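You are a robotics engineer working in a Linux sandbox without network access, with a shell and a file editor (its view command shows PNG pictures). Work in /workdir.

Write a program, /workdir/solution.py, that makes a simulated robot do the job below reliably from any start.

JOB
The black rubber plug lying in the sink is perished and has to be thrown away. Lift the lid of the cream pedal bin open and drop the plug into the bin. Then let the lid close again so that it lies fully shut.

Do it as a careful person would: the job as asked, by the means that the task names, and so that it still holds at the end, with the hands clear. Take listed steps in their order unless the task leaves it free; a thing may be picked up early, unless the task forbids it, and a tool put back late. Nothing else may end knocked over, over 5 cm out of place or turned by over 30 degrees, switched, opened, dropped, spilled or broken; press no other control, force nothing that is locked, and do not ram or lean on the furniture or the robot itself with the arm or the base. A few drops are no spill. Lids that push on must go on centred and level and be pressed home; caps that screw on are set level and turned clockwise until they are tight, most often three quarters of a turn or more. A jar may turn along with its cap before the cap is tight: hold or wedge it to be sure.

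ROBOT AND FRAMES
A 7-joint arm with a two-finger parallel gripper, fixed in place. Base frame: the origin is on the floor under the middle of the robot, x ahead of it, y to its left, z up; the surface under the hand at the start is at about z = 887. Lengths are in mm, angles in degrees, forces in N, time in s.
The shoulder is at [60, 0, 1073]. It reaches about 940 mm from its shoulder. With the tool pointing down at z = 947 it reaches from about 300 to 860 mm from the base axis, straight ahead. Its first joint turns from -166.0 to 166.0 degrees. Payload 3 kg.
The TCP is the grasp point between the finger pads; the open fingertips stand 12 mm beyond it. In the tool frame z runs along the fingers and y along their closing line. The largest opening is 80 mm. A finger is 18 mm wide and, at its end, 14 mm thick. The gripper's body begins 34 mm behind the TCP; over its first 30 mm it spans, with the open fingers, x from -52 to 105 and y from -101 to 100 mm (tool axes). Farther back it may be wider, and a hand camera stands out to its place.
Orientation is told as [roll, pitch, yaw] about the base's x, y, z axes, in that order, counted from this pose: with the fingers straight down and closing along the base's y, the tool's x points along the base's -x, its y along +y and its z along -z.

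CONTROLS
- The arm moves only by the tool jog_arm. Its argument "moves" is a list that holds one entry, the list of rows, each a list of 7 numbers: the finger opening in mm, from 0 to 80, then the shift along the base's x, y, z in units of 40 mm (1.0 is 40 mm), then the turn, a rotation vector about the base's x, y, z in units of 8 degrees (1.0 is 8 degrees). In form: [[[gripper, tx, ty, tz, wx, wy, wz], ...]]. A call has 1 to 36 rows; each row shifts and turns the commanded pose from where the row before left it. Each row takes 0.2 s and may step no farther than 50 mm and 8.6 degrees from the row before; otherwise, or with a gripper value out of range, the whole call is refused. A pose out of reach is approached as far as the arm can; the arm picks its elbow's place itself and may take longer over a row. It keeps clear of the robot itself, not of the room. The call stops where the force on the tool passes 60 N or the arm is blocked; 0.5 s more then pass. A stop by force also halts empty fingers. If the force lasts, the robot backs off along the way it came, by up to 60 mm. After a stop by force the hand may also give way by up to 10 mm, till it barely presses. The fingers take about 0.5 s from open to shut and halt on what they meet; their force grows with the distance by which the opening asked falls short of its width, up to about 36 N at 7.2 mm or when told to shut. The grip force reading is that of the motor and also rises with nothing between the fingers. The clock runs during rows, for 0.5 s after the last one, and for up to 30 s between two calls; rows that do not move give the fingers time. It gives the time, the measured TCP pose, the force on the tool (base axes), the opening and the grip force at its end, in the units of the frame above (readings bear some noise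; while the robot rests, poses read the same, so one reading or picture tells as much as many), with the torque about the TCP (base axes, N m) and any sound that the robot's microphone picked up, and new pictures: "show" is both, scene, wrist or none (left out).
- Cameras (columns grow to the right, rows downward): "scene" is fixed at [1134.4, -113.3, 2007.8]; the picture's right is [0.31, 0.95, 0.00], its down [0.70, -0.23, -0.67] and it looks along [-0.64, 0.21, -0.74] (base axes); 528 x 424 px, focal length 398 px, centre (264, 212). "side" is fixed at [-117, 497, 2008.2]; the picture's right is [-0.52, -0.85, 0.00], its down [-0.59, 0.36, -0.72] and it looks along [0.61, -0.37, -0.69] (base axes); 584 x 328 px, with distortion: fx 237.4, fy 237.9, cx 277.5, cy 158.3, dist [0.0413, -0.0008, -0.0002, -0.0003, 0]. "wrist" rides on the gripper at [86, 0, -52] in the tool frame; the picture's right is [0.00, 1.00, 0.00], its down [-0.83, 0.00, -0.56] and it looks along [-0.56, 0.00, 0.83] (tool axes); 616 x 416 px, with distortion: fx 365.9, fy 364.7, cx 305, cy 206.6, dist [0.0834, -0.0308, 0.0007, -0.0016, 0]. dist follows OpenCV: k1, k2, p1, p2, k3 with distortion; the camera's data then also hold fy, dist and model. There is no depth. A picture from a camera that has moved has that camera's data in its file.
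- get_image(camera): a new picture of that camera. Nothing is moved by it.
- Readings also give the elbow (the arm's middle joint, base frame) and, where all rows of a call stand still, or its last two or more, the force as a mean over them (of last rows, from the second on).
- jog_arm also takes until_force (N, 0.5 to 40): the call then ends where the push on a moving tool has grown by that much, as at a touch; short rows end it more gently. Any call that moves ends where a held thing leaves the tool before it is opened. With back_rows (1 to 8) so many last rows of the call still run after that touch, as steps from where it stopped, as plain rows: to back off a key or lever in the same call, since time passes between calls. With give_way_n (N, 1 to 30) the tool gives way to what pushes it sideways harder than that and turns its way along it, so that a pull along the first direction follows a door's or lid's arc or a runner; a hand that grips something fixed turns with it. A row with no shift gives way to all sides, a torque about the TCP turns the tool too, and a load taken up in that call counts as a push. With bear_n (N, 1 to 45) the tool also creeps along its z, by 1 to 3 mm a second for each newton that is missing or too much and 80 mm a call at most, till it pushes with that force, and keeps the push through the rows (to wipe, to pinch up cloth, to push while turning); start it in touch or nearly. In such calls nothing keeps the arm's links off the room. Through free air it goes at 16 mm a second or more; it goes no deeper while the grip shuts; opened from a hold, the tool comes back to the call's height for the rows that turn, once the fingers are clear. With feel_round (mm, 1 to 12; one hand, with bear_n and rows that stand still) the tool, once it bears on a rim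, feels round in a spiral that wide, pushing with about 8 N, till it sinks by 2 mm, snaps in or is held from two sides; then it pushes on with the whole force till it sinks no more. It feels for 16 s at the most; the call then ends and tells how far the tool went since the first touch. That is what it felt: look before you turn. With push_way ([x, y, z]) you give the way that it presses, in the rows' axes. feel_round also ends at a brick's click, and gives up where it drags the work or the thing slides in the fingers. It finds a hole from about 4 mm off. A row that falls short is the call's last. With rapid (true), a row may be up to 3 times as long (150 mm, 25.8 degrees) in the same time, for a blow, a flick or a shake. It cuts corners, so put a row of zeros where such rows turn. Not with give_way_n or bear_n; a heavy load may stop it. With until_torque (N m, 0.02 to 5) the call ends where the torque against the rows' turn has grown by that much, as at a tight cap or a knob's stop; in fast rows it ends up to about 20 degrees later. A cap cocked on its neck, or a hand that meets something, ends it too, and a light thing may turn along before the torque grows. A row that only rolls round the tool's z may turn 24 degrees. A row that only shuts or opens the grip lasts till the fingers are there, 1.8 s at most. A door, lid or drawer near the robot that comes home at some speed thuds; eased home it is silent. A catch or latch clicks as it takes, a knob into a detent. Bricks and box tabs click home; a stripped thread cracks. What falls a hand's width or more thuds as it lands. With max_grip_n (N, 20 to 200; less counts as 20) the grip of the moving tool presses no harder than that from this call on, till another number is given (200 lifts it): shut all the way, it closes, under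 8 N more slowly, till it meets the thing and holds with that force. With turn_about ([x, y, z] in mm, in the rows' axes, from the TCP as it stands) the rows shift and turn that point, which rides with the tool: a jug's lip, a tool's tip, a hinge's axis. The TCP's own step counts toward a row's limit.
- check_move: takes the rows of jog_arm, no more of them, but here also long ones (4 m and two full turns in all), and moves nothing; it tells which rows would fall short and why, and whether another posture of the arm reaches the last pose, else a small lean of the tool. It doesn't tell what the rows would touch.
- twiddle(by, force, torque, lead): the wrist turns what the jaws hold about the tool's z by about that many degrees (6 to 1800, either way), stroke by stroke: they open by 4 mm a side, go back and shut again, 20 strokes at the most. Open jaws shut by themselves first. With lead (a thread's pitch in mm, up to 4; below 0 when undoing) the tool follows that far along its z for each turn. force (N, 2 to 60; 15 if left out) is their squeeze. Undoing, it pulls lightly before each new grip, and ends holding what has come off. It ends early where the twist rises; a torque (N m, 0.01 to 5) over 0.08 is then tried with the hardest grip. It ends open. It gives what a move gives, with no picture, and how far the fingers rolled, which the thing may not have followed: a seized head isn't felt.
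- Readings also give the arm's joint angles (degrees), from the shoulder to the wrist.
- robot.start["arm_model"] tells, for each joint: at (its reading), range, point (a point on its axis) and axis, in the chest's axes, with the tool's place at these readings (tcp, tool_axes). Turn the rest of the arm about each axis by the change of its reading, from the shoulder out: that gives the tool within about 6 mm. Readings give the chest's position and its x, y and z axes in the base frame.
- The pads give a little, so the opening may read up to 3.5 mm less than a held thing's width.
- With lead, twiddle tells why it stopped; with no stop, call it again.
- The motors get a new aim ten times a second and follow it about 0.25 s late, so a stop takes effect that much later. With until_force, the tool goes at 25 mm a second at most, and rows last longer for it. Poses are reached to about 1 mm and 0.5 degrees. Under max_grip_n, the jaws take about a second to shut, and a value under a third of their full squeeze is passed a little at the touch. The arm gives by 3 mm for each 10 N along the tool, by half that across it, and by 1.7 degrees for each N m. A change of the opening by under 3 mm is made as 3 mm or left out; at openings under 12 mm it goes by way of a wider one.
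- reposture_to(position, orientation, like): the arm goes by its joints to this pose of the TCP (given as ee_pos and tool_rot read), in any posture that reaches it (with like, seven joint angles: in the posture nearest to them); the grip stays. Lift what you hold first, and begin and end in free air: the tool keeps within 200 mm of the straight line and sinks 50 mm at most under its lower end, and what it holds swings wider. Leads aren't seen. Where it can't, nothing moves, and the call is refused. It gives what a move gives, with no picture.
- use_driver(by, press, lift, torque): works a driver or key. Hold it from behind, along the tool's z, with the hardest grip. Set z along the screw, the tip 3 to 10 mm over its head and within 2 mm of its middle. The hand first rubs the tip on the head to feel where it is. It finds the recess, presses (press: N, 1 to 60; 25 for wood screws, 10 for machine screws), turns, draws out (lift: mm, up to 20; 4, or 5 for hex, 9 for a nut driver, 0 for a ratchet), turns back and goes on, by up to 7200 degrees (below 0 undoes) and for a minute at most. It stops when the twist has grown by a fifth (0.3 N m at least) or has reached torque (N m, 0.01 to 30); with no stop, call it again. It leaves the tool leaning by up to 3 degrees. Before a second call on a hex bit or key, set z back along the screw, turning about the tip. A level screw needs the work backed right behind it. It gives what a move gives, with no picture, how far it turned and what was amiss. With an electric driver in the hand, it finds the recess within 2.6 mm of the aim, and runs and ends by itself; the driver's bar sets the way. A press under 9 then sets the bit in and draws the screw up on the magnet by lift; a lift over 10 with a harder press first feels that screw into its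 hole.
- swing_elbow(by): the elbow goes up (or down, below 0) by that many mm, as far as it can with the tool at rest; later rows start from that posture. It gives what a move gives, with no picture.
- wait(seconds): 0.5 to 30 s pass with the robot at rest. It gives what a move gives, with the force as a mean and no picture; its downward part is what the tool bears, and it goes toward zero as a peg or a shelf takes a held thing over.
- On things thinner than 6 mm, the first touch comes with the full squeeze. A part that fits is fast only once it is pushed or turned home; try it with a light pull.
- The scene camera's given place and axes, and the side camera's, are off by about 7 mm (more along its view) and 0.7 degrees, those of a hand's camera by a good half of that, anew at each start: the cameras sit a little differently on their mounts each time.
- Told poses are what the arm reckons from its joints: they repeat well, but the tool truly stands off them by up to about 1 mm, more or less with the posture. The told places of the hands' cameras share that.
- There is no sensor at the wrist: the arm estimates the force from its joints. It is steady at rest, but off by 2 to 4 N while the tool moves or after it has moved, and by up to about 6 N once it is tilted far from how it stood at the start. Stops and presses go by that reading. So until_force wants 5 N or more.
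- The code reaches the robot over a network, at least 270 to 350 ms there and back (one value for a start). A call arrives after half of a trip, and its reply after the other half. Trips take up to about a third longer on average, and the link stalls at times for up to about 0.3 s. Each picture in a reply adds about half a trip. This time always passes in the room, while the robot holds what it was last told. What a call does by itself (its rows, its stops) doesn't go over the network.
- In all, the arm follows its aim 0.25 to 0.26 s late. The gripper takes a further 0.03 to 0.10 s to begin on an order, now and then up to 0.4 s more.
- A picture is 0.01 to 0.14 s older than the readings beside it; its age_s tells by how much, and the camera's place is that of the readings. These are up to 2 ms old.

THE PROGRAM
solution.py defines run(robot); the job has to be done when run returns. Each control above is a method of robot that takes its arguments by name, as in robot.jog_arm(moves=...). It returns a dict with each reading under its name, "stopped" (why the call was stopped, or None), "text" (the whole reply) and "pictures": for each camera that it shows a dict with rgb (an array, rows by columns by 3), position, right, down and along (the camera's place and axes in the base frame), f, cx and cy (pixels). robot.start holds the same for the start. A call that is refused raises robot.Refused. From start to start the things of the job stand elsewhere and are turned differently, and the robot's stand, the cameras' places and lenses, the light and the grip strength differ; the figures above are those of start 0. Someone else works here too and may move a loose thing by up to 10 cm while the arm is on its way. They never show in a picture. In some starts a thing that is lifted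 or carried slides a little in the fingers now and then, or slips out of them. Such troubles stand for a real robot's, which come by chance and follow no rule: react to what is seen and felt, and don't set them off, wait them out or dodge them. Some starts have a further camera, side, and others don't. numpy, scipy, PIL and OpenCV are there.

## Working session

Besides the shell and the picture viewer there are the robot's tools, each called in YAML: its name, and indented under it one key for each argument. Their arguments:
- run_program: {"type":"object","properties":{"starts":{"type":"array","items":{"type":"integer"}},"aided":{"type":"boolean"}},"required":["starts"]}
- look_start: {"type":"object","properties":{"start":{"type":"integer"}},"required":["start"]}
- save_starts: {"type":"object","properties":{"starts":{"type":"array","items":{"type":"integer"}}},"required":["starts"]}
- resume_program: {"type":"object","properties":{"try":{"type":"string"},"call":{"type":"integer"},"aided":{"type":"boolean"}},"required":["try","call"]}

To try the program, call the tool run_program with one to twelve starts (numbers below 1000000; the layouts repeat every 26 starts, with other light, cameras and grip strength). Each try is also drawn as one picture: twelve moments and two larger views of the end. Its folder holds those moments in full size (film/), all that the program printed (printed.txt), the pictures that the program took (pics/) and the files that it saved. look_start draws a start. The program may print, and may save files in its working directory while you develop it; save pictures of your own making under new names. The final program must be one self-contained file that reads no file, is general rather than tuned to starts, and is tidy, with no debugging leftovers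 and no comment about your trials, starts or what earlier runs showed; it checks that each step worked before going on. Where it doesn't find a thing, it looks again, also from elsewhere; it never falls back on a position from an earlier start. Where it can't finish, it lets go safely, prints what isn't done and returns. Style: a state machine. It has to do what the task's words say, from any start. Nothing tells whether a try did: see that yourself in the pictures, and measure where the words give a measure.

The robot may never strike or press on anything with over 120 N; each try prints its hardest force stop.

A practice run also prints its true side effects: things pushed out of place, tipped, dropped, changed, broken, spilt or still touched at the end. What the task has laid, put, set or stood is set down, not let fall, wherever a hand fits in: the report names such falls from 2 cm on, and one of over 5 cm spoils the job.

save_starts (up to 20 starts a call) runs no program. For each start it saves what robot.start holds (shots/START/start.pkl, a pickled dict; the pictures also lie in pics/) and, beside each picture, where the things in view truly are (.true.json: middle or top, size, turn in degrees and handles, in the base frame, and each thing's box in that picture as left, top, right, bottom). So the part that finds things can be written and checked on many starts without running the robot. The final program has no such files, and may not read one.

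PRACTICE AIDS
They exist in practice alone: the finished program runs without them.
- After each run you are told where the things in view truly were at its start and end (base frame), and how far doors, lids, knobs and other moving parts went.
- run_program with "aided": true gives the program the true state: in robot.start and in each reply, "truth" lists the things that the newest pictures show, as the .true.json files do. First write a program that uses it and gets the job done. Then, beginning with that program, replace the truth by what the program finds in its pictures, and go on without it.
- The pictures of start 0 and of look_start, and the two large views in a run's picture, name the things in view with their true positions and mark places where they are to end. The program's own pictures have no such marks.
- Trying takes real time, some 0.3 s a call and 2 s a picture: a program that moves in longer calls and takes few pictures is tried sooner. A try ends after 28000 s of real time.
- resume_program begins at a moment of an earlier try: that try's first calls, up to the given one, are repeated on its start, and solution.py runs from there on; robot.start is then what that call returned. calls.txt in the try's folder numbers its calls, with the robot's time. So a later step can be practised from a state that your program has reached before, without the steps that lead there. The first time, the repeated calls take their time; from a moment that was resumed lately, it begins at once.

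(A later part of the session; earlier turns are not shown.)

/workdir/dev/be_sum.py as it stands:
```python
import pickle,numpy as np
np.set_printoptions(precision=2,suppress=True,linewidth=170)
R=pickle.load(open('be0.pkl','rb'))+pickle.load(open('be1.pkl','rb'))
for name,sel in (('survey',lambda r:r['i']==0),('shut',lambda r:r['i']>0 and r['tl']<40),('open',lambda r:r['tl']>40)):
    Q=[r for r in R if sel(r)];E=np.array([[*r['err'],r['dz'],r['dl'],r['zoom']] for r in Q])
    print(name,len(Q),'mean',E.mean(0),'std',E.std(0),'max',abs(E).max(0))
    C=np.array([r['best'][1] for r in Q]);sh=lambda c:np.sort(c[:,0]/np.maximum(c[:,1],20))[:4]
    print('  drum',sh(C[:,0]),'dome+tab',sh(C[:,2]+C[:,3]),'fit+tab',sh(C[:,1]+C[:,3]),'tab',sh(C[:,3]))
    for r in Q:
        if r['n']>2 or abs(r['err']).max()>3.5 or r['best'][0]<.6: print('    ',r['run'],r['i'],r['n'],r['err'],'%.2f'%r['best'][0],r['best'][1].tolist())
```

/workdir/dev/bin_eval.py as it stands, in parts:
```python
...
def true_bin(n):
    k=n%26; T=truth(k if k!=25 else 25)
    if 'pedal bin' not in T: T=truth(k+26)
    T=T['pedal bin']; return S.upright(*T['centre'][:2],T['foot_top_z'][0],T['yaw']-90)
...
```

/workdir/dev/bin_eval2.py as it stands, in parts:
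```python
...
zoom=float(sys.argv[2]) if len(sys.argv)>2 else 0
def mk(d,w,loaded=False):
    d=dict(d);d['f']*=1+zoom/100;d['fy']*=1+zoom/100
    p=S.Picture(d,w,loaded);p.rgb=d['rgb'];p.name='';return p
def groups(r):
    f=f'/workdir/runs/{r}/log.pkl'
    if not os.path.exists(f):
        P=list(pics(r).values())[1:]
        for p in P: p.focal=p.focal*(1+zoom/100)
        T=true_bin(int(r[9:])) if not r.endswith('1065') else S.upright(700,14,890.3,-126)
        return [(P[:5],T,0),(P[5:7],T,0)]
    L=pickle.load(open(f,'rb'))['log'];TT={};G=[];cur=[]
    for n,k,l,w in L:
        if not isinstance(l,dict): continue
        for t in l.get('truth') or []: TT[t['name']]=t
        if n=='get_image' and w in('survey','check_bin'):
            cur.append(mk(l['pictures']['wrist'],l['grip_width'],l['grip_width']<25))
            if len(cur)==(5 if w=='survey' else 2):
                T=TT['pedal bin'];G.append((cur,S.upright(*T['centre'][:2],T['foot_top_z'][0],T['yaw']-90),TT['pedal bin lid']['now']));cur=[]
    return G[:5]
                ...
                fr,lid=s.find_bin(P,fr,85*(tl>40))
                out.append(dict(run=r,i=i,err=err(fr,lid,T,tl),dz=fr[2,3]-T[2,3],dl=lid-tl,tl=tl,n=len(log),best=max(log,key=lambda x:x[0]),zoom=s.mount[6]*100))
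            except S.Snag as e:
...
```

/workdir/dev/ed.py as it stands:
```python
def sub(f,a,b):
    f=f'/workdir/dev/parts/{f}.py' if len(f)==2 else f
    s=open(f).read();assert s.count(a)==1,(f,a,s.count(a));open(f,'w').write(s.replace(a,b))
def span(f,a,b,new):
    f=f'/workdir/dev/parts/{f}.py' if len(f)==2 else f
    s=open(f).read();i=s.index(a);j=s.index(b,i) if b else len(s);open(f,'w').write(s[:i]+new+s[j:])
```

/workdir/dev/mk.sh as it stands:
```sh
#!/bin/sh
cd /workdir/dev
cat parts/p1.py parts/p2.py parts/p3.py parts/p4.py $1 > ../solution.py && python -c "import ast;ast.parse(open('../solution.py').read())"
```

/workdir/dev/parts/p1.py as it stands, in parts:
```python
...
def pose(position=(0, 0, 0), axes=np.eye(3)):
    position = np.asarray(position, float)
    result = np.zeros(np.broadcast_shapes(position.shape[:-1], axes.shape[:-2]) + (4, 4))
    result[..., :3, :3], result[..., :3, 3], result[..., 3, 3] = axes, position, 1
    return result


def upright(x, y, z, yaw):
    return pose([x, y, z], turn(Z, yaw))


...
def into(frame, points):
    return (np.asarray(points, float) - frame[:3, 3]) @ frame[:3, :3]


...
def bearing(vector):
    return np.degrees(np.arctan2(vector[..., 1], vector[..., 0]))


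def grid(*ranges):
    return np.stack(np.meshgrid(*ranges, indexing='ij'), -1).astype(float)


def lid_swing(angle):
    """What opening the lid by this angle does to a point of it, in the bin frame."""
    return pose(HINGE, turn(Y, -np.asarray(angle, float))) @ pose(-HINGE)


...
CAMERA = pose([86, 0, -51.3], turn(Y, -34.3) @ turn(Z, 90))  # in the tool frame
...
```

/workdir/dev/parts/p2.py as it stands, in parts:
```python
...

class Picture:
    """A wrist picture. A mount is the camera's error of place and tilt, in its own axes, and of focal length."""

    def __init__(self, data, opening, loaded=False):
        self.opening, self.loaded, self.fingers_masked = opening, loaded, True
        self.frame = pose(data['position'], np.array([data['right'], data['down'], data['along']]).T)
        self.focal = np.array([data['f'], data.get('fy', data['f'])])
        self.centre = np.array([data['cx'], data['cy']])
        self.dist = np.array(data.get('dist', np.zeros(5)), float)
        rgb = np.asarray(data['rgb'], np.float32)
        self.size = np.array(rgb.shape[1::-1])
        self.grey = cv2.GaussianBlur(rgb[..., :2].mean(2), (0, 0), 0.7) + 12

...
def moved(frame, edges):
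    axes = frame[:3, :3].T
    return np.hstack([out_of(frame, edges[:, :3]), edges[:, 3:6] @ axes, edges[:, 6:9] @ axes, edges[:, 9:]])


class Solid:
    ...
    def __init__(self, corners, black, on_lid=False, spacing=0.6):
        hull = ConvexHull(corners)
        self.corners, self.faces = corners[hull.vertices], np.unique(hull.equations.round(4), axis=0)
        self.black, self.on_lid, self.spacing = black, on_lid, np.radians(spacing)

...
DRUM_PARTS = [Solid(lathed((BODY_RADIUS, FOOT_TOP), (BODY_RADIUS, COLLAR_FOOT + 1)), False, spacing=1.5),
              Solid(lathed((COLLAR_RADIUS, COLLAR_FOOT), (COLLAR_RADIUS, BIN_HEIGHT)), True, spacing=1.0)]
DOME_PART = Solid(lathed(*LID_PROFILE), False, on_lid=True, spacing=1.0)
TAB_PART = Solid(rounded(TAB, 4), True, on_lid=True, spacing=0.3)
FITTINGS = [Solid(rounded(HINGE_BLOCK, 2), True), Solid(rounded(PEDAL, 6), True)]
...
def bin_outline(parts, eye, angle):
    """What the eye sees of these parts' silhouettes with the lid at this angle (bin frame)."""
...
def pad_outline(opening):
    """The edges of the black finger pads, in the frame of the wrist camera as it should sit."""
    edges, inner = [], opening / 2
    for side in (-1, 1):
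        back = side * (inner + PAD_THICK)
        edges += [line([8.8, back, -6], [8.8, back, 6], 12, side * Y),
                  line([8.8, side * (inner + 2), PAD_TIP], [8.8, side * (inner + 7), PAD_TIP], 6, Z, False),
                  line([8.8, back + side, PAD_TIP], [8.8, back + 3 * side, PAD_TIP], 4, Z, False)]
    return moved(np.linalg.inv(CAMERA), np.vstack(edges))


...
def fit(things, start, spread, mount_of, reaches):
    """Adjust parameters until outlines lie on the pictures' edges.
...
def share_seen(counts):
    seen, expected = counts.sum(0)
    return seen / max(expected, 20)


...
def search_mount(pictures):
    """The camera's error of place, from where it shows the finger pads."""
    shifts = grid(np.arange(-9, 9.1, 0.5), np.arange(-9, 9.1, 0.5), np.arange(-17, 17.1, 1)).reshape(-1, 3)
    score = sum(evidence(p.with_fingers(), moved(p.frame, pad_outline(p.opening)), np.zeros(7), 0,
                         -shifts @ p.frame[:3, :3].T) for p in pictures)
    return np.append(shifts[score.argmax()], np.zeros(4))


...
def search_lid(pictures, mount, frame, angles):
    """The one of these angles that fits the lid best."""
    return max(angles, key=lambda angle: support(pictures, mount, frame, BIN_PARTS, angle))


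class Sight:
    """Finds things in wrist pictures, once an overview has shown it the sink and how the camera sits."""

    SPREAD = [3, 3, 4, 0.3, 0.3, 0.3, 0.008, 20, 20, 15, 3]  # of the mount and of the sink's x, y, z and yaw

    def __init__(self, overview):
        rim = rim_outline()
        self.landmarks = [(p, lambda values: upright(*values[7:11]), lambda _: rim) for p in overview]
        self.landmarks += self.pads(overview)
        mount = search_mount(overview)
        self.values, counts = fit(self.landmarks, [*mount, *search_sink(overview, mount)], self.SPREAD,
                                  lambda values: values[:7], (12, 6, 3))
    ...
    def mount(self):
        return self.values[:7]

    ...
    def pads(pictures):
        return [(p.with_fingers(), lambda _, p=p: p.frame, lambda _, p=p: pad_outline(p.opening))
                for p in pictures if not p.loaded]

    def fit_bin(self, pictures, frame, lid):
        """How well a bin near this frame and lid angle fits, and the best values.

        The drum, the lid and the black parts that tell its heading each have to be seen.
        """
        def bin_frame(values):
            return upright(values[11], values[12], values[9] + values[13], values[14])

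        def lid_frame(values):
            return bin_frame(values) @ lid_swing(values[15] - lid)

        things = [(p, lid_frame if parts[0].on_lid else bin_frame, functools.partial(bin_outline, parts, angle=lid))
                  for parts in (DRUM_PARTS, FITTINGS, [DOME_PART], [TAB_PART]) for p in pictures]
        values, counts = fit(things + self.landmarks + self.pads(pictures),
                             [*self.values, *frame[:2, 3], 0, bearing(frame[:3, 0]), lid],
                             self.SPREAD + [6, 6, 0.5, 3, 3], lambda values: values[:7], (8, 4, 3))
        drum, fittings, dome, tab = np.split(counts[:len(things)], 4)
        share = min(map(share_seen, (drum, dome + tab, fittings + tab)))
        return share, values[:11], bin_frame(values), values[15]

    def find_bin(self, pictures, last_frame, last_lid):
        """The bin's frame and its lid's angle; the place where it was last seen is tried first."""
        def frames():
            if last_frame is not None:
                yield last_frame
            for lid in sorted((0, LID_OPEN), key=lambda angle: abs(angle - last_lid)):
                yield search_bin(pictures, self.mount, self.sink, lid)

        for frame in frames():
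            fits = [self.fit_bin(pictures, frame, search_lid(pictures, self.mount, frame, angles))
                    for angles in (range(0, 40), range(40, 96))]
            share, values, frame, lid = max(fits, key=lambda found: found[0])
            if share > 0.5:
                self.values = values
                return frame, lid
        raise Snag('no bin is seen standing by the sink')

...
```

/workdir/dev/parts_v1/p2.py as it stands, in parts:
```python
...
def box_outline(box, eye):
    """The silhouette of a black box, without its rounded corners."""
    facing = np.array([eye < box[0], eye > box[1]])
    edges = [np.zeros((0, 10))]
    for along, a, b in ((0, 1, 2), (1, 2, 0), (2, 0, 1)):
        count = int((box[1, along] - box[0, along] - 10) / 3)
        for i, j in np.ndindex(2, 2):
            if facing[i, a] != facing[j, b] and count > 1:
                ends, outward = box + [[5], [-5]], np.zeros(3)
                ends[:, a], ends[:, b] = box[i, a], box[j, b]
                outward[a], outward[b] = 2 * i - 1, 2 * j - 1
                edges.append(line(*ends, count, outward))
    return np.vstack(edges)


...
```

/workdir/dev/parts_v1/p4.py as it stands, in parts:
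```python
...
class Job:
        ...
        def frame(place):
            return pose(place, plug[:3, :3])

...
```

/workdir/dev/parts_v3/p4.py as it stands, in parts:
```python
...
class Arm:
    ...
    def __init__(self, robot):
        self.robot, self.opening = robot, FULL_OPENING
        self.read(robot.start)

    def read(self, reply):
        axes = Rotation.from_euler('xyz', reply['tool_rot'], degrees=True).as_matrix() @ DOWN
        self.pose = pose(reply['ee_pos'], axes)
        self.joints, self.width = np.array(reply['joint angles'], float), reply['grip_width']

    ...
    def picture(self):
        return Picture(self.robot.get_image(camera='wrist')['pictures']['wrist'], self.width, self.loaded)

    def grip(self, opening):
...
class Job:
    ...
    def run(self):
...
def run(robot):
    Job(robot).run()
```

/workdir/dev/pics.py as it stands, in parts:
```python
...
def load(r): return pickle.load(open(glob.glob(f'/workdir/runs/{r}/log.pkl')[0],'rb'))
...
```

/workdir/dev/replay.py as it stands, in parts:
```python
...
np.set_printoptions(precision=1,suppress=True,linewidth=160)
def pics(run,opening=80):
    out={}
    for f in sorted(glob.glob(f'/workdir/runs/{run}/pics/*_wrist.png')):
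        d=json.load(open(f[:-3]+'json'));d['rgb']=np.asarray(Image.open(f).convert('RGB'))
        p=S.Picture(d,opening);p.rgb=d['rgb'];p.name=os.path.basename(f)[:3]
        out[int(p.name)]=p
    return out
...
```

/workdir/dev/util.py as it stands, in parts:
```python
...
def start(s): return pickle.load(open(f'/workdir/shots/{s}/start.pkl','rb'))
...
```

```bash
cd /workdir/dev && python - <<'E'
from ed import *
sub('bin_eval2.py',"        for t in l.get('truth') or []","        if 'grip_width' in l: gw=l['grip_width']\n        for t in l.get('truth') or []")
sub('bin_eval2.py',"l['grip_width'],l['grip_width']<25","gw,gw<25")
E
export OMP_NUM_THREADS=1; (python bin_eval2.py 0 & python bin_eval2.py 1; wait); python be_sum.py
```

```text
012_start17 1 SNAG no bin is seen standing by the sink [np.float64(0.49), np.float64(0.05), np.float64(0.49), np.float64(0.05), np.float64(0.06), np.float64(0.2)]
013_start38 2 SNAG no bin is seen standing by the sink [np.float64(0.32), np.float64(0.48), np.float64(0.32), np.float64(0.48), np.float64(0.32), np.float64(0.48)]
016_start36 2 SNAG no bin is seen standing by the sink [np.float64(0.32), np.float64(0.47), np.float64(0.33), np.float64(0.47), np.float64(0.31), np.float64(0.47)]
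017_start37 4 SNAG no bin is seen standing by the sink [np.float64(0.26), np.float64(0.5), np.float64(0.26), np.float64(0.5), np.float64(0.25), np.float64(0.5)]
survey 70 mean [ 0.15  0.18 -0.05  0.27 -0.07  0.07] std [0.67 1.   1.12 1.22 0.09 0.22] max [1.51 2.31 5.2  6.13 0.28 0.65]
  drum [0.9  0.9  0.9  0.91] dome+tab [0.7 0.7 0.7 0.7] fit+tab [0.5  0.53 0.53 0.55] tab [0.   0.   0.25 0.3 ]
     013_start48 0 2 [ 0.35 -0.    0.43] 0.53 [[162, 167], [73, 112], [157, 163], [77, 172]]
     019_start1046 0 2 [ 0.95 -0.26  1.23] 0.56 [[221, 226], [102, 156], [150, 152], [106, 215]]
     020_start1062 0 2 [-0.14 -0.14  1.65] 0.56 [[157, 167], [82, 112], [171, 176], [78, 174]]
     021_start69447 0 2 [-1.38 -0.42 -3.54] 0.83 [[158, 163], [65, 77], [49, 50], [25, 31]]
     012_start6 0 4 [1.5  0.32 1.29] 0.50 [[222, 227], [81, 158], [148, 149], [109, 219]]
     016_start32 0 2 [0.77 0.03 0.86] 0.53 [[214, 221], [87, 156], [151, 153], [113, 223]]
     021_start58002 0 2 [0.44 0.04 0.8 ] 0.55 [[156, 165], [79, 112], [181, 185], [79, 173]]
     021_start92583 0 2 [-1.44  0.77 -5.2 ] 0.78 [[114, 127], [67, 80], [115, 118], [86, 115]]
shut 88 mean [ 0.03  0.36 -0.31  0.08 -0.08  0.02] std [0.63 0.91 0.54 0.56 0.07 0.26] max [1.83 2.93 1.49 1.37 0.31 1.24]
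  drum [0.86 0.86 0.87 0.88] dome+tab [0.65 0.68 0.71 0.75] fit+tab [0.51 0.51 0.52 0.53] tab [0.44 0.47 0.49 0.5 ]
     012_start7 1 2 [-0.74 -0.49 -0.23] 0.56 [[124, 135], [32, 44], [162, 168], [62, 124]]
     013_start28 1 2 [-0.42 -0.42 -0.52] 0.54 [[118, 133], [7, 14], [165, 166], [70, 129]]
     015_start40 1 2 [-0.8   0.71  0.17] 0.53 [[121, 133], [18, 25], [147, 170], [60, 121]]
     017_start33 1 2 [-0.14 -0.98  0.23] 0.53 [[136, 143], [21, 35], [149, 160], [61, 120]]
     020_start1054 1 2 [-0.21  2.01  0.65] 0.54 [[126, 138], [3, 5], [168, 168], [66, 122]]
     020_start1062 1 2 [-1.22  0.04 -0.01] 0.58 [[115, 126], [11, 22], [167, 168], [72, 120]]
     012_start6 4 2 [0.88 0.33 0.62] 0.59 [[126, 135], [33, 63], [164, 166], [73, 116]]
     019_start1047 1 2 [-0.48 -0.25 -0.2 ] 0.52 [[125, 141], [36, 51], [165, 167], [54, 123]]
     020_start1057 1 2 [ 1.12  0.46 -0.05] 0.51 [[126, 135], [25, 41], [163, 164], [59, 125]]
     021_start20011 1 2 [ 0.45  0.61 -0.74] 0.51 [[128, 137], [14, 27], [167, 168], [65, 129]]
     021_start31337 1 2 [ 0.18 -1.09  0.43] 0.57 [[127, 143], [42, 55], [130, 167], [61, 125]]
open 80 mean [-0.06  0.14 -0.12 -0.06 -0.03 -0.  ] std [0.88 1.2  1.45 0.85 0.23 0.24] max [2.19 3.49 3.84 2.07 0.69 0.69]
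  drum [0.56 0.57 0.57 0.6 ] dome+tab [0.57 0.61 0.64 0.64] fit+tab [0.55 0.55 0.56 0.56] tab [0.   0.15 0.2  0.27]
     012_start10 3 2 [-0.17  0.5  -0.65] 0.55 [[140, 184], [39, 50], [83, 125], [11, 41]]
     013_start26 3 2 [-0.97  2.29 -3.52] 0.79 [[165, 197], [42, 50], [106, 126], [37, 50]]
     013_start38 3 2 [ 1.67  0.42 -2.61] 0.56 [[118, 178], [9, 12], [120, 127], [34, 65]]
     015_start47 3 2 [0.1  1.54 3.84] 0.71 [[155, 192], [35, 47], [53, 66], [45, 66]]
     016_start36 3 2 [-0.58  1.39 -0.27] 0.57 [[63, 111], [13, 15], [114, 135], [28, 46]]
     013_start27 2 2 [ 0.05  1.69 -0.76] 0.57 [[145, 178], [19, 23], [112, 124], [28, 59]]
     013_start49 2 2 [-0.04 -1.09 -0.98] 0.58 [[116, 176], [33, 42], [111, 136], [45, 93]]
     015_start46 3 2 [-0.87  0.36  0.59] 0.56 [[40, 72], [20, 21], [112, 132], [41, 87]]
     016_start32 2 2 [ 1.45  0.14 -2.01] 0.55 [[151, 176], [9, 12], [113, 113], [3, 10]]
     016_start32 4 2 [-0.71 -1.46 -1.65] 0.56 [[174, 210], [35, 67], [99, 114], [31, 50]]
     017_start34 3 2 [-0.41  0.33  1.29] 0.57 [[69, 122], [29, 31], [100, 107], [41, 46]]
```

```bash
cd /workdir/dev && cat > t.py <<'E'
from bin_eval import *
np.set_printoptions(precision=2)
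for r in ['021_start92583','021_start69447','020_start1063']:
    T=true_bin(int(r[9:]));P=list(pics(r).values())[1:]
    s=S.Sight(P[:5]);print('sight',s.values*[1,1,1,1,1,1,100,1,1,1,1]);fr,lid=s.find_bin(P[:5],None,0);print('survey',s.values*[1,1,1,1,1,1,100,1,1,1,1])
    if not r.endswith('92583'): P=P[:8]+P[-2:]
    bf=lambda v:S.upright(v[11],v[12],v[9]+v[13],v[14])
    things=[(p,bf,lambda eye:S.bin_outline(S.BIN_PARTS,eye,0)) for p in P]
    for name,z,lm in (('nopads nozoom',1e-6,s.landmarks[:5]),('nopads zoom',.02,s.landmarks[:5]),('bin only zoom',.02,[]),('pads nozoom',1e-6,s.landmarks),('pads zoom',.02,s.landmarks)):
        v0=s.values.copy();v0[9]=T[2,3];v0[6]=0;sp=list(s.SPREAD);sp[6]=z;sp[2]=10
        v,c=S.fit(things+lm,[*v0,*T[:2,3],0,S.bearing(T[:3,0])],sp+[6,6,3,3],lambda v:v[:7],(10,8,6,4,3,3))
        n=len(P)
        print(name.ljust(15),v[:6],'%.2f'%(v[6]*100),'bin-sink %.1f'%v[13],S.into(T,bf(v)[:3,3]),c[:n].sum(0),c[n:n+5].sum(0),c[n+5:].sum(0))
E
OMP_NUM_THREADS=1 python t.py
```

```text
sight [  3.44   5.49 -11.39   0.55   0.14   0.14   0.19 500.9   40.41 882.02   5.58]
survey [  3.4    5.38 -11.11   0.49   0.17   0.15  -0.07 500.49  40.61 883.7    5.56]
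nopads nozoom   [  3.11   5.23 -16.06   0.3    0.25   0.2 ] 0.00 bin-sink 0.4 [-0.33 -0.96 -0.93] [4392 5513] [264 300] [0 0]
nopads zoom     [  3.1    5.28 -16.39   0.3    0.25   0.2 ] 0.09 bin-sink 0.6 [-0.36 -0.95 -0.95] [4393 5507] [265 299] [0 0]
bin only zoom   [  3.1    5.17 -15.84   0.29   0.26   0.21] -0.03 bin-sink -0.0 [-0.35 -0.98 -0.94] [4392 5516] [0 0] [0 0]
pads nozoom     [  3.11   3.85 -15.5    0.15   0.26   0.18] -0.00 bin-sink 0.6 [-0.35 -0.62 -0.9 ] [4368 5521] [260 299] [ 87 220]
pads zoom       [ 3.38  4.88 -9.93  0.26  0.22  0.22] -1.34 bin-sink -1.8 [-0.43 -1.18 -0.8 ] [4482 5578] [248 300] [214 220]
sight [ -0.06   0.44 -10.71   0.32  -0.15   0.04  -0.53 199.99 645.04 892.    48.53]
survey [  0.07   0.29 -10.84   0.23  -0.19   0.08  -0.34 201.52 645.53 892.17  48.47]
nopads nozoom   [ -0.63   0.47 -15.41   0.16  -0.02   0.03] -0.00 bin-sink 0.3 [0.25 0.02 0.41] [1335 1550] [76 89] [0 0]
nopads zoom     [ -0.6    0.44 -15.21   0.16  -0.03   0.02] -0.05 bin-sink 0.2 [0.25 0.02 0.4 ] [1331 1552] [76 89] [0 0]
bin only zoom   [ -0.61   0.43 -15.24   0.16  -0.02   0.03] -0.05 bin-sink 0.0 [0.26 0.02 0.4 ] [1334 1552] [0 0] [0 0]
pads nozoom     [ -0.2    0.1  -11.42   0.11  -0.07   0.03] -0.00 bin-sink 2.9 [-1.09 -0.65  0.22] [1213 1550] [78 88] [203 220]
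pads zoom       [-0.2   0.03 -9.93  0.09 -0.09  0.01] -1.20 bin-sink -2.3 [-0.29 -0.19  0.42] [1331 1564] [75 89] [206 220]
sight [ -1.63  -0.51  -5.14   0.03  -0.21   0.18   0.73 499.92  38.84 885.47   5.51]
survey [ -1.74  -0.59  -4.9   -0.01  -0.14   0.19   0.51 499.03  39.32 887.45   5.55]
nopads nozoom   [-1.23 -0.73 -4.26 -0.11 -0.23  0.24] -0.00 bin-sink 0.6 [ 0.87  0.14 -0.01] [1471 1724] [263 295] [0 0]
nopads zoom     [-1.28 -1.   -2.51 -0.15 -0.22  0.23] -0.45 bin-sink -0.3 [0.78 0.12 0.03] [1472 1733] [256 295] [0 0]
bin only zoom   [-1.28 -1.23 -1.52 -0.18 -0.21  0.21] -0.73 bin-sink 0.0 [0.79 0.06 0.07] [1475 1734] [0 0] [0 0]
pads nozoom     [-1.58 -0.76 -4.33 -0.11 -0.19  0.24] 0.00 bin-sink 0.4 [ 0.84  0.17 -0.23] [1476 1724] [261 295] [213 220]
pads zoom       [-1.58 -0.76 -4.33 -0.11 -0.19  0.24] 0.00 bin-sink 0.4 [ 0.83  0.18 -0.23] [1472 1724] [262 295] [213 220]
```

save_starts:
  starts: [92583,69447]

```text
shots/92583: start.pkl, pics/000_scene.true.json, pics/000_wrist.true.json, pics/000_side.true.json
shots/69447: start.pkl, pics/000_scene.true.json, pics/000_wrist.true.json, pics/000_side.true.json
```

```bash
cd /workdir/dev && cat > t.py <<'E'
from bin_eval import *
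from util import start
from scipy.spatial.transform import Rotation
np.set_printoptions(precision=2)
R=[]
for n in sorted(map(int,os.listdir('/workdir/shots'))):
    l=start(n);T=S.pose(l['ee_pos'],Rotation.from_euler('xyz',l['tool_rot'],degrees=True).as_matrix()@S.DOWN)
    p=S.Picture(l['pictures']['wrist'],80);D=np.linalg.inv(T@S.CAMERA)@p.frame
    R.append([n,*D[:3,3],*Rotation.from_matrix(D[:3,:3]).as_rotvec(degrees=True),*p.focal,*p.centre])
R=np.array(R);m=np.median(R,0);print(m)
print(R[abs(R-m)[:,1:].max(1)>.3])
E
python t.py
```

```text
[ 40.5    0.15   0.     0.03   0.08  -0.    -0.   365.9  364.7  305.   206.6 ]
[[    0.       0.09    -0.34    -0.05    -0.01    -0.01    -0.04   365.9    364.7    305.     206.6 ]
 [    1.       0.2     -0.09     1.03     0.05     0.02    -0.02   365.9    364.7    305.     206.6 ]
 [   11.       0.16    -0.3     -0.09     0.03     0.02     0.16   365.9    364.7    305.     206.6 ]
 [   16.       0.14     0.02     0.5      0.21     0.      -0.04   365.9    364.7    305.     206.6 ]
 [   24.       0.31     0.05    -0.27     0.11     0.09     0.04   365.9    364.7    305.     206.6 ]
 [   30.      -0.14     0.02     0.86     0.06     0.05    -0.04   365.9    364.7    305.     206.6 ]
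 [   35.      -0.       0.42    -0.08     0.12    -0.08     0.     365.9    364.7    305.     206.6 ]
 [   36.       0.3      0.3      0.09     0.1     -0.11    -0.02   365.9    364.7    305.     206.6 ]
 [   38.      -0.15    -0.28     0.05     0.15     0.01     0.04   365.9    364.7    305.     206.6 ]
 [   46.       0.15    -0.16    -0.29     0.07    -0.03    -0.02   365.9    364.7    305.     206.6 ]
 [  103.      -0.2     -0.03    -0.14     0.02     0.02     0.     365.9    364.7    305.     206.6 ]
 [  259.       0.1     -0.31     0.27     0.09    -0.01     0.01   365.9    364.7    305.     206.6 ]
 [ 5002.      -0.2      0.11    -0.17     0.04    -0.05     0.04   365.9    364.7    305.     206.6 ]
 [ 5006.      -0.1     -0.       0.36     0.      -0.08    -0.     365.9    364.7    305.     206.6 ]
 [69447.       0.1     -0.05     5.05     0.05     0.04    -0.01   365.9    364.7    305.     206.6 ]
 [92583.       0.2     -0.48     5.53     0.03     0.02     0.05   365.9    364.7    305.     206.6 ]]
```

```bash
cd /workdir/dev && cat > t.py <<'E'
from bin_eval import *
from scipy.spatial.transform import Rotation
np.set_printoptions(precision=2)
R={}
for f in sorted(glob.glob('/workdir/runs/01[2-7]*/log.pkl')):
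    Q=[]
    for n,k,l,w in pickle.load(open(f,'rb'))['log']:
        if not isinstance(l,dict): continue
        if 'ee_pos' in l: T=S.pose(l['ee_pos'],Rotation.from_euler('xyz',l['tool_rot'],degrees=True).as_matrix()@S.DOWN);prev=n
        if 'wrist' in l.get('pictures',{}):
            if n=='get_image': keys=list(l)
            d=l['pictures']['wrist'];F=S.pose(d['position'],np.array([d['right'],d['down'],d['along']]).T)
            D=np.linalg.inv(T)@F@np.linalg.inv(S.CAMERA)
            Q.append((prev,np.r_[D[:3,3],Rotation.from_matrix(D[:3,:3]).as_rotvec(degrees=True)]))
    m=np.median([q[1] for q in Q],0);R.setdefault('median',[]).append(m)
    for p,q in Q: R.setdefault(p,[]).append(q-m)
print(keys)
for k,v in R.items(): v=np.array(v);print(k,len(v),v.mean(0),v.std(0),abs(v).max(0))
E
python t.py
```

```text
['stopped', 'text', 'taken', 'truth', 'pictures']
median 35 [ 0.07  0.11  0.14 -0.    0.08  0.01] [0.11 0.07 0.14 0.04 0.03 0.04] [0.48 0.3  0.83 0.11 0.15 0.1 ]
start 70 [-0.06 -0.06 -0.04  0.01 -0.01  0.  ] [0.17 0.17 0.15 0.06 0.05 0.03] [0.46 0.48 0.34 0.16 0.17 0.08]
jog_arm 481 [ 0.03  0.02  0.05  0.   -0.01 -0.  ] [0.3  0.29 0.32 0.09 0.06 0.07] [1.46 0.95 1.92 0.36 0.26 0.24]
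reposture_to 721 [-0.02  0.01  0.02  0.    0.01  0.  ] [0.31 0.34 0.33 0.1  0.11 0.09] [1.3  1.49 1.42 0.62 0.51 0.43]
```

```bash
cd /workdir/dev && cp parts_v3/p2.py parts/p2.py && python - <<'E'
from ed import *
sub('p2','''class Picture:
''','''def told_frame(data):
    """The place and axes that come with a picture."""
    return pose(data['position'], np.array([data['right'], data['down'], data['along']]).T)


class Picture:
''')
sub('p2','''    def __init__(self, data, opening, loaded=False):
        self.opening, self.loaded, self.fingers_masked = opening, loaded, True
        self.frame = pose(data['position'], np.array([data['right'], data['down'], data['along']]).T)
''','''    def __init__(self, data, tool_from_camera, opening, loaded):
        self.opening, self.loaded, self.fingers_masked = opening, loaded, True
        self.frame = told_frame(data)
        self.tool = self.frame @ tool_from_camera
''')
sub('p2','''    """The edges of the black finger pads, in the frame of the wrist camera as it should sit."""''','''    """The edges of the black finger pads (tool frame)."""''')
sub('p2',"    return moved(np.linalg.inv(CAMERA), np.vstack(edges))\n","    return np.vstack(edges)\n")
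sub('p2',"moved(p.frame, pad_outline(p.opening))","moved(p.tool, pad_outline(p.opening))")
sub('p2',"lambda _, p=p: p.frame,","lambda _, p=p: p.tool,")
sub('p2',"grid(np.arange(-9, 9.1, 0.5), np.arange(-9, 9.1, 0.5), np.arange(-17, 17.1, 1))","grid(np.arange(-10, 10.1, 0.5), np.arange(-10, 10.1, 0.5), np.arange(-22, 22.1, 1))")
sub('p2',"SPREAD = [3, 3, 4,","SPREAD = [3, 3, 4,")
span('p2',"    def fit_bin(","    def find_bin(",'''    def fit_bin(self, pictures, frame, lid):
        """How well a bin near this frame and lid angle fits, and the best values.

        The drum, the lid and the black parts that tell its heading each have to be seen.
        """
        def bin_frame(values):
            return upright(values[10], values[11], values[8] + values[12], values[13])

        def lid_frame(values):
            return bin_frame(values) @ lid_swing(values[14] - lid)

        things = [(p, lid_frame if parts[0].on_lid else bin_frame, functools.partial(bin_outline, parts, angle=lid))
                  for parts in (DRUM_PARTS, FITTINGS, [DOME_PART], [TAB_PART]) for p in pictures]
        values, counts = fit(things + self.landmarks + self.pads(pictures),
                             [*self.values, *frame[:2, 3], 0, bearing(frame[:3, 0]), lid],
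                             self.SPREAD + [6, 6, 0.5, 3, 3], lambda values: values[:6], (8, 4, 3))
        drum, fittings, dome, tab = np.split(counts[:len(things)], 4)
        share = min(share_seen(drum + fittings), share_seen(dome + tab), share_seen(fittings + tab) + 0.15)
        return share, values[:10], bin_frame(values), values[14]

''')
sub('p4','''        self.read(robot.start)
''','''        self.read(robot.start)
        self.tool_from_camera = np.linalg.inv(told_frame(robot.start['pictures']['wrist'])) @ self.pose
''')
sub('p4','''        return Picture(self.robot.get_image(camera='wrist')['pictures']['wrist'], self.width, self.loaded)
''','''        data = self.robot.get_image(camera='wrist')['pictures']['wrist']
        return Picture(data, self.tool_from_camera, self.width, self.loaded)
''')
# dev scripts
sub('replay.py',"    out={}\n","""    out={};TC=np.linalg.inv(S.CAMERA);f=f'/workdir/shots/{run[9:]}/start.pkl'
    if os.path.exists(f): TC=tfc(pickle.load(open(f,'rb')))
""")
sub('replay.py',"def pics(","""import pickle
def tfc(l): return np.linalg.inv(S.told_frame(l['pictures']['wrist']))@S.pose(l['ee_pos'],S.Rotation.from_euler('xyz',l['tool_rot'],degrees=True).as_matrix()@S.DOWN)
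def pics(""")
sub('replay.py',"S.Picture(d,opening)","S.Picture(d,TC,opening,False)")
sub('bin_eval2.py',"def mk(d,w,loaded=False)","def mk(d,TC,w,loaded=False)")
sub('bin_eval2.py',"S.Picture(d,w,loaded)","S.Picture(d,TC,w,loaded)")
sub('bin_eval2.py',"l['pictures']['wrist'],gw","l['pictures']['wrist'],tfc(L[0][2]),gw")
sub('bin_eval2.py',"zoom=s.mount[6]*100))","""zoom=s.mount[2]))
                if os.environ.get('WRONG'):
                    log.clear()
                    for a in (180,25,-90):
                        g=fr@S.upright(0,0,0,a);s.fit_bin(P,g,S.search_lid(P,s.mount,g,range(0,96,2)))
                    out[-1]['wrong']=list(log)""")
E
cat >> be_sum.py <<'E'
    if 'wrong' in Q[0]:
        for k in range(3):
            C=np.array([r['wrong'][k][1] for r in Q]);c=C[:,1]+C[:,3]
            print('  wrong',k,'fit+tab',np.sort(c[:,0]/np.maximum(c[:,1],20))[-8:],'share',np.sort([r['wrong'][k][0] for r in Q])[-8:],'margin',np.sort([r['best'][0]-r['wrong'][k][0] for r in Q])[:3])
E
./mk.sh; export OMP_NUM_THREADS=1 WRONG=1; (python bin_eval2.py 0 & python bin_eval2.py 1; wait); python be_sum.py
```

```text
Still running in the background as job /tmp/bash_jobs.1000/9ef3824a6045 (pid 6384).
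```

```bash
cat /tmp/bash_jobs.1000/9ef3824a6045/stdout /tmp/bash_jobs.1000/9ef3824a6045/stderr
```

```text
survey 70 mean [ 0.17  0.2   0.33  0.7  -0.08 -1.28] std [0.66 1.04 0.67 0.78 0.1  5.21] max [ 1.67  2.57  1.57  2.2   0.32 16.62]
  drum [0.91 0.91 0.91 0.91] dome+tab [0.7 0.7 0.7 0.7] fit+tab [0.51 0.52 0.53 0.55] tab [0.   0.   0.25 0.3 ]
  wrong 0 fit+tab [0.25 0.26 0.28 0.28 0.3  0.31 0.32 0.36] share [0.4  0.41 0.43 0.43 0.45 0.46 0.47 0.51] margin [0.35 0.39 0.4 ]
  wrong 1 fit+tab [0.34 0.34 0.35 0.35 0.36 0.37 0.38 0.4 ] share [0.48 0.48 0.49 0.5  0.5  0.51 0.52 0.53] margin [0.29 0.31 0.33]
  wrong 2 fit+tab [0.26 0.26 0.28 0.29 0.3  0.31 0.34 0.37] share [0.41 0.41 0.43 0.43 0.44 0.45 0.49 0.52] margin [0.37 0.37 0.38]
shut 89 mean [ 0.12  0.42 -0.24  0.15 -0.08 -0.87] std [0.58 0.91 0.53 0.54 0.07 5.04] max [ 1.38  2.84  1.72  1.43  0.29 16.59]
  drum [0.85 0.86 0.86 0.88] dome+tab [0.66 0.68 0.7  0.75] fit+tab [0.49 0.5  0.5  0.51] tab [0.43 0.47 0.48 0.48]
  wrong 0 fit+tab [0.17 0.17 0.18 0.19 0.2  0.23 0.25 0.25] share [0.32 0.32 0.33 0.34 0.35 0.38 0.4  0.4 ] margin [0.38 0.44 0.45]
  wrong 1 fit+tab [0.27 0.27 0.27 0.28 0.3  0.32 0.32 0.33] share [0.4  0.42 0.42 0.43 0.45 0.47 0.47 0.48] margin [0.26 0.31 0.32]
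  wrong 2 fit+tab [0.2  0.21 0.21 0.24 0.25 0.27 0.27 0.32] share [0.35 0.36 0.36 0.37 0.39 0.4  0.42 0.47] margin [0.22 0.32 0.33]
open 83 mean [-0.02  0.12 -0.16 -0.02 -0.02 -0.65] std [0.82 1.13 1.29 0.8  0.21 5.03] max [ 2.18  2.82  3.31  2.21  0.5  12.11]
  drum [0.55 0.56 0.56 0.61] dome+tab [0.57 0.59 0.64 0.66] fit+tab [0.45 0.47 0.49 0.51] tab [0.   0.15 0.25 0.25]
     012_start10 3 2 [-0.4   0.34 -0.74] 0.57 [[139, 184], [36, 50], [83, 126], [12, 41]]
     016_start30 4 2 [-0.69  1.1   0.64] 0.59 [[134, 167], [68, 86], [73, 131], [62, 96]]
     016_start36 3 2 [-0.35  1.85  0.14] 0.59 [[61, 110], [13, 15], [113, 136], [28, 46]]
  wrong 0 fit+tab [0.4  0.42 0.42 0.42 0.46 0.46 0.48 0.54] share [0.44 0.46 0.48 0.48 0.5  0.51 0.55 0.55] margin [0.11 0.14 0.14]
  wrong 1 fit+tab [0.38 0.4  0.4  0.4  0.41 0.41 0.42 0.47] share [0.37 0.37 0.38 0.38 0.39 0.42 0.43 0.43] margin [0.16 0.22 0.23]
  wrong 2 fit+tab [0.33 0.35 0.35 0.35 0.39 0.39 0.56 0.86] share [0.37 0.38 0.38 0.38 0.38 0.38 0.45 0.47] margin [0.24 0.29 0.29]
```

```bash
cd /workdir/dev && python - <<'E'
from ed import *
sub('p2',"share_seen(fittings + tab) + 0.15)","share_seen(fittings + tab) + 0.1)")
sub('p2',"""        The drum, the lid and the black parts that tell its heading each have to be seen.
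""","""        The body, the lid and the black parts that tell the heading each have to be seen; a little
        less is asked of the black parts, which often stand against a dark background.
""")
E
./mk.sh; awk 'length>120' ../solution.py; python -c "
import random;random.seed(7)
for b in range(8): print([random.randrange(100,38000)*26+(b*12+k)%26 for k in range(12)])"
```

```text
[554372, 259637, 675352, 84867, 126026, 915699, 162974, 625697, 101434, 867239, 368430, 66493]
[149044, 741507, 715144, 121643, 412688, 157161, 941556, 725965, 103318, 966103, 213560, 383003]
[108028, 985971, 678496, 87075, 379290, 81955, 951110, 229507, 496060, 716775, 248386, 923893]
[203304, 975401, 528228, 957255, 310558, 178193, 975900, 322729, 637148, 168629, 935916, 109585]
[964258, 104179, 353546, 848483, 908596, 731173, 537864, 795941, 774778, 618701, 513376, 425887]
[308914, 418531, 142074, 981381, 514214, 897507, 846236, 587875, 767380, 493237, 127340, 203781]
[874920, 715073, 283682, 585439, 261584, 835769, 721136, 69395, 134838, 953527, 978982, 537191]
[582146, 599281, 848908, 779931, 119766, 162069, 462552, 810433, 113348, 105991, 530156, 987393]
```

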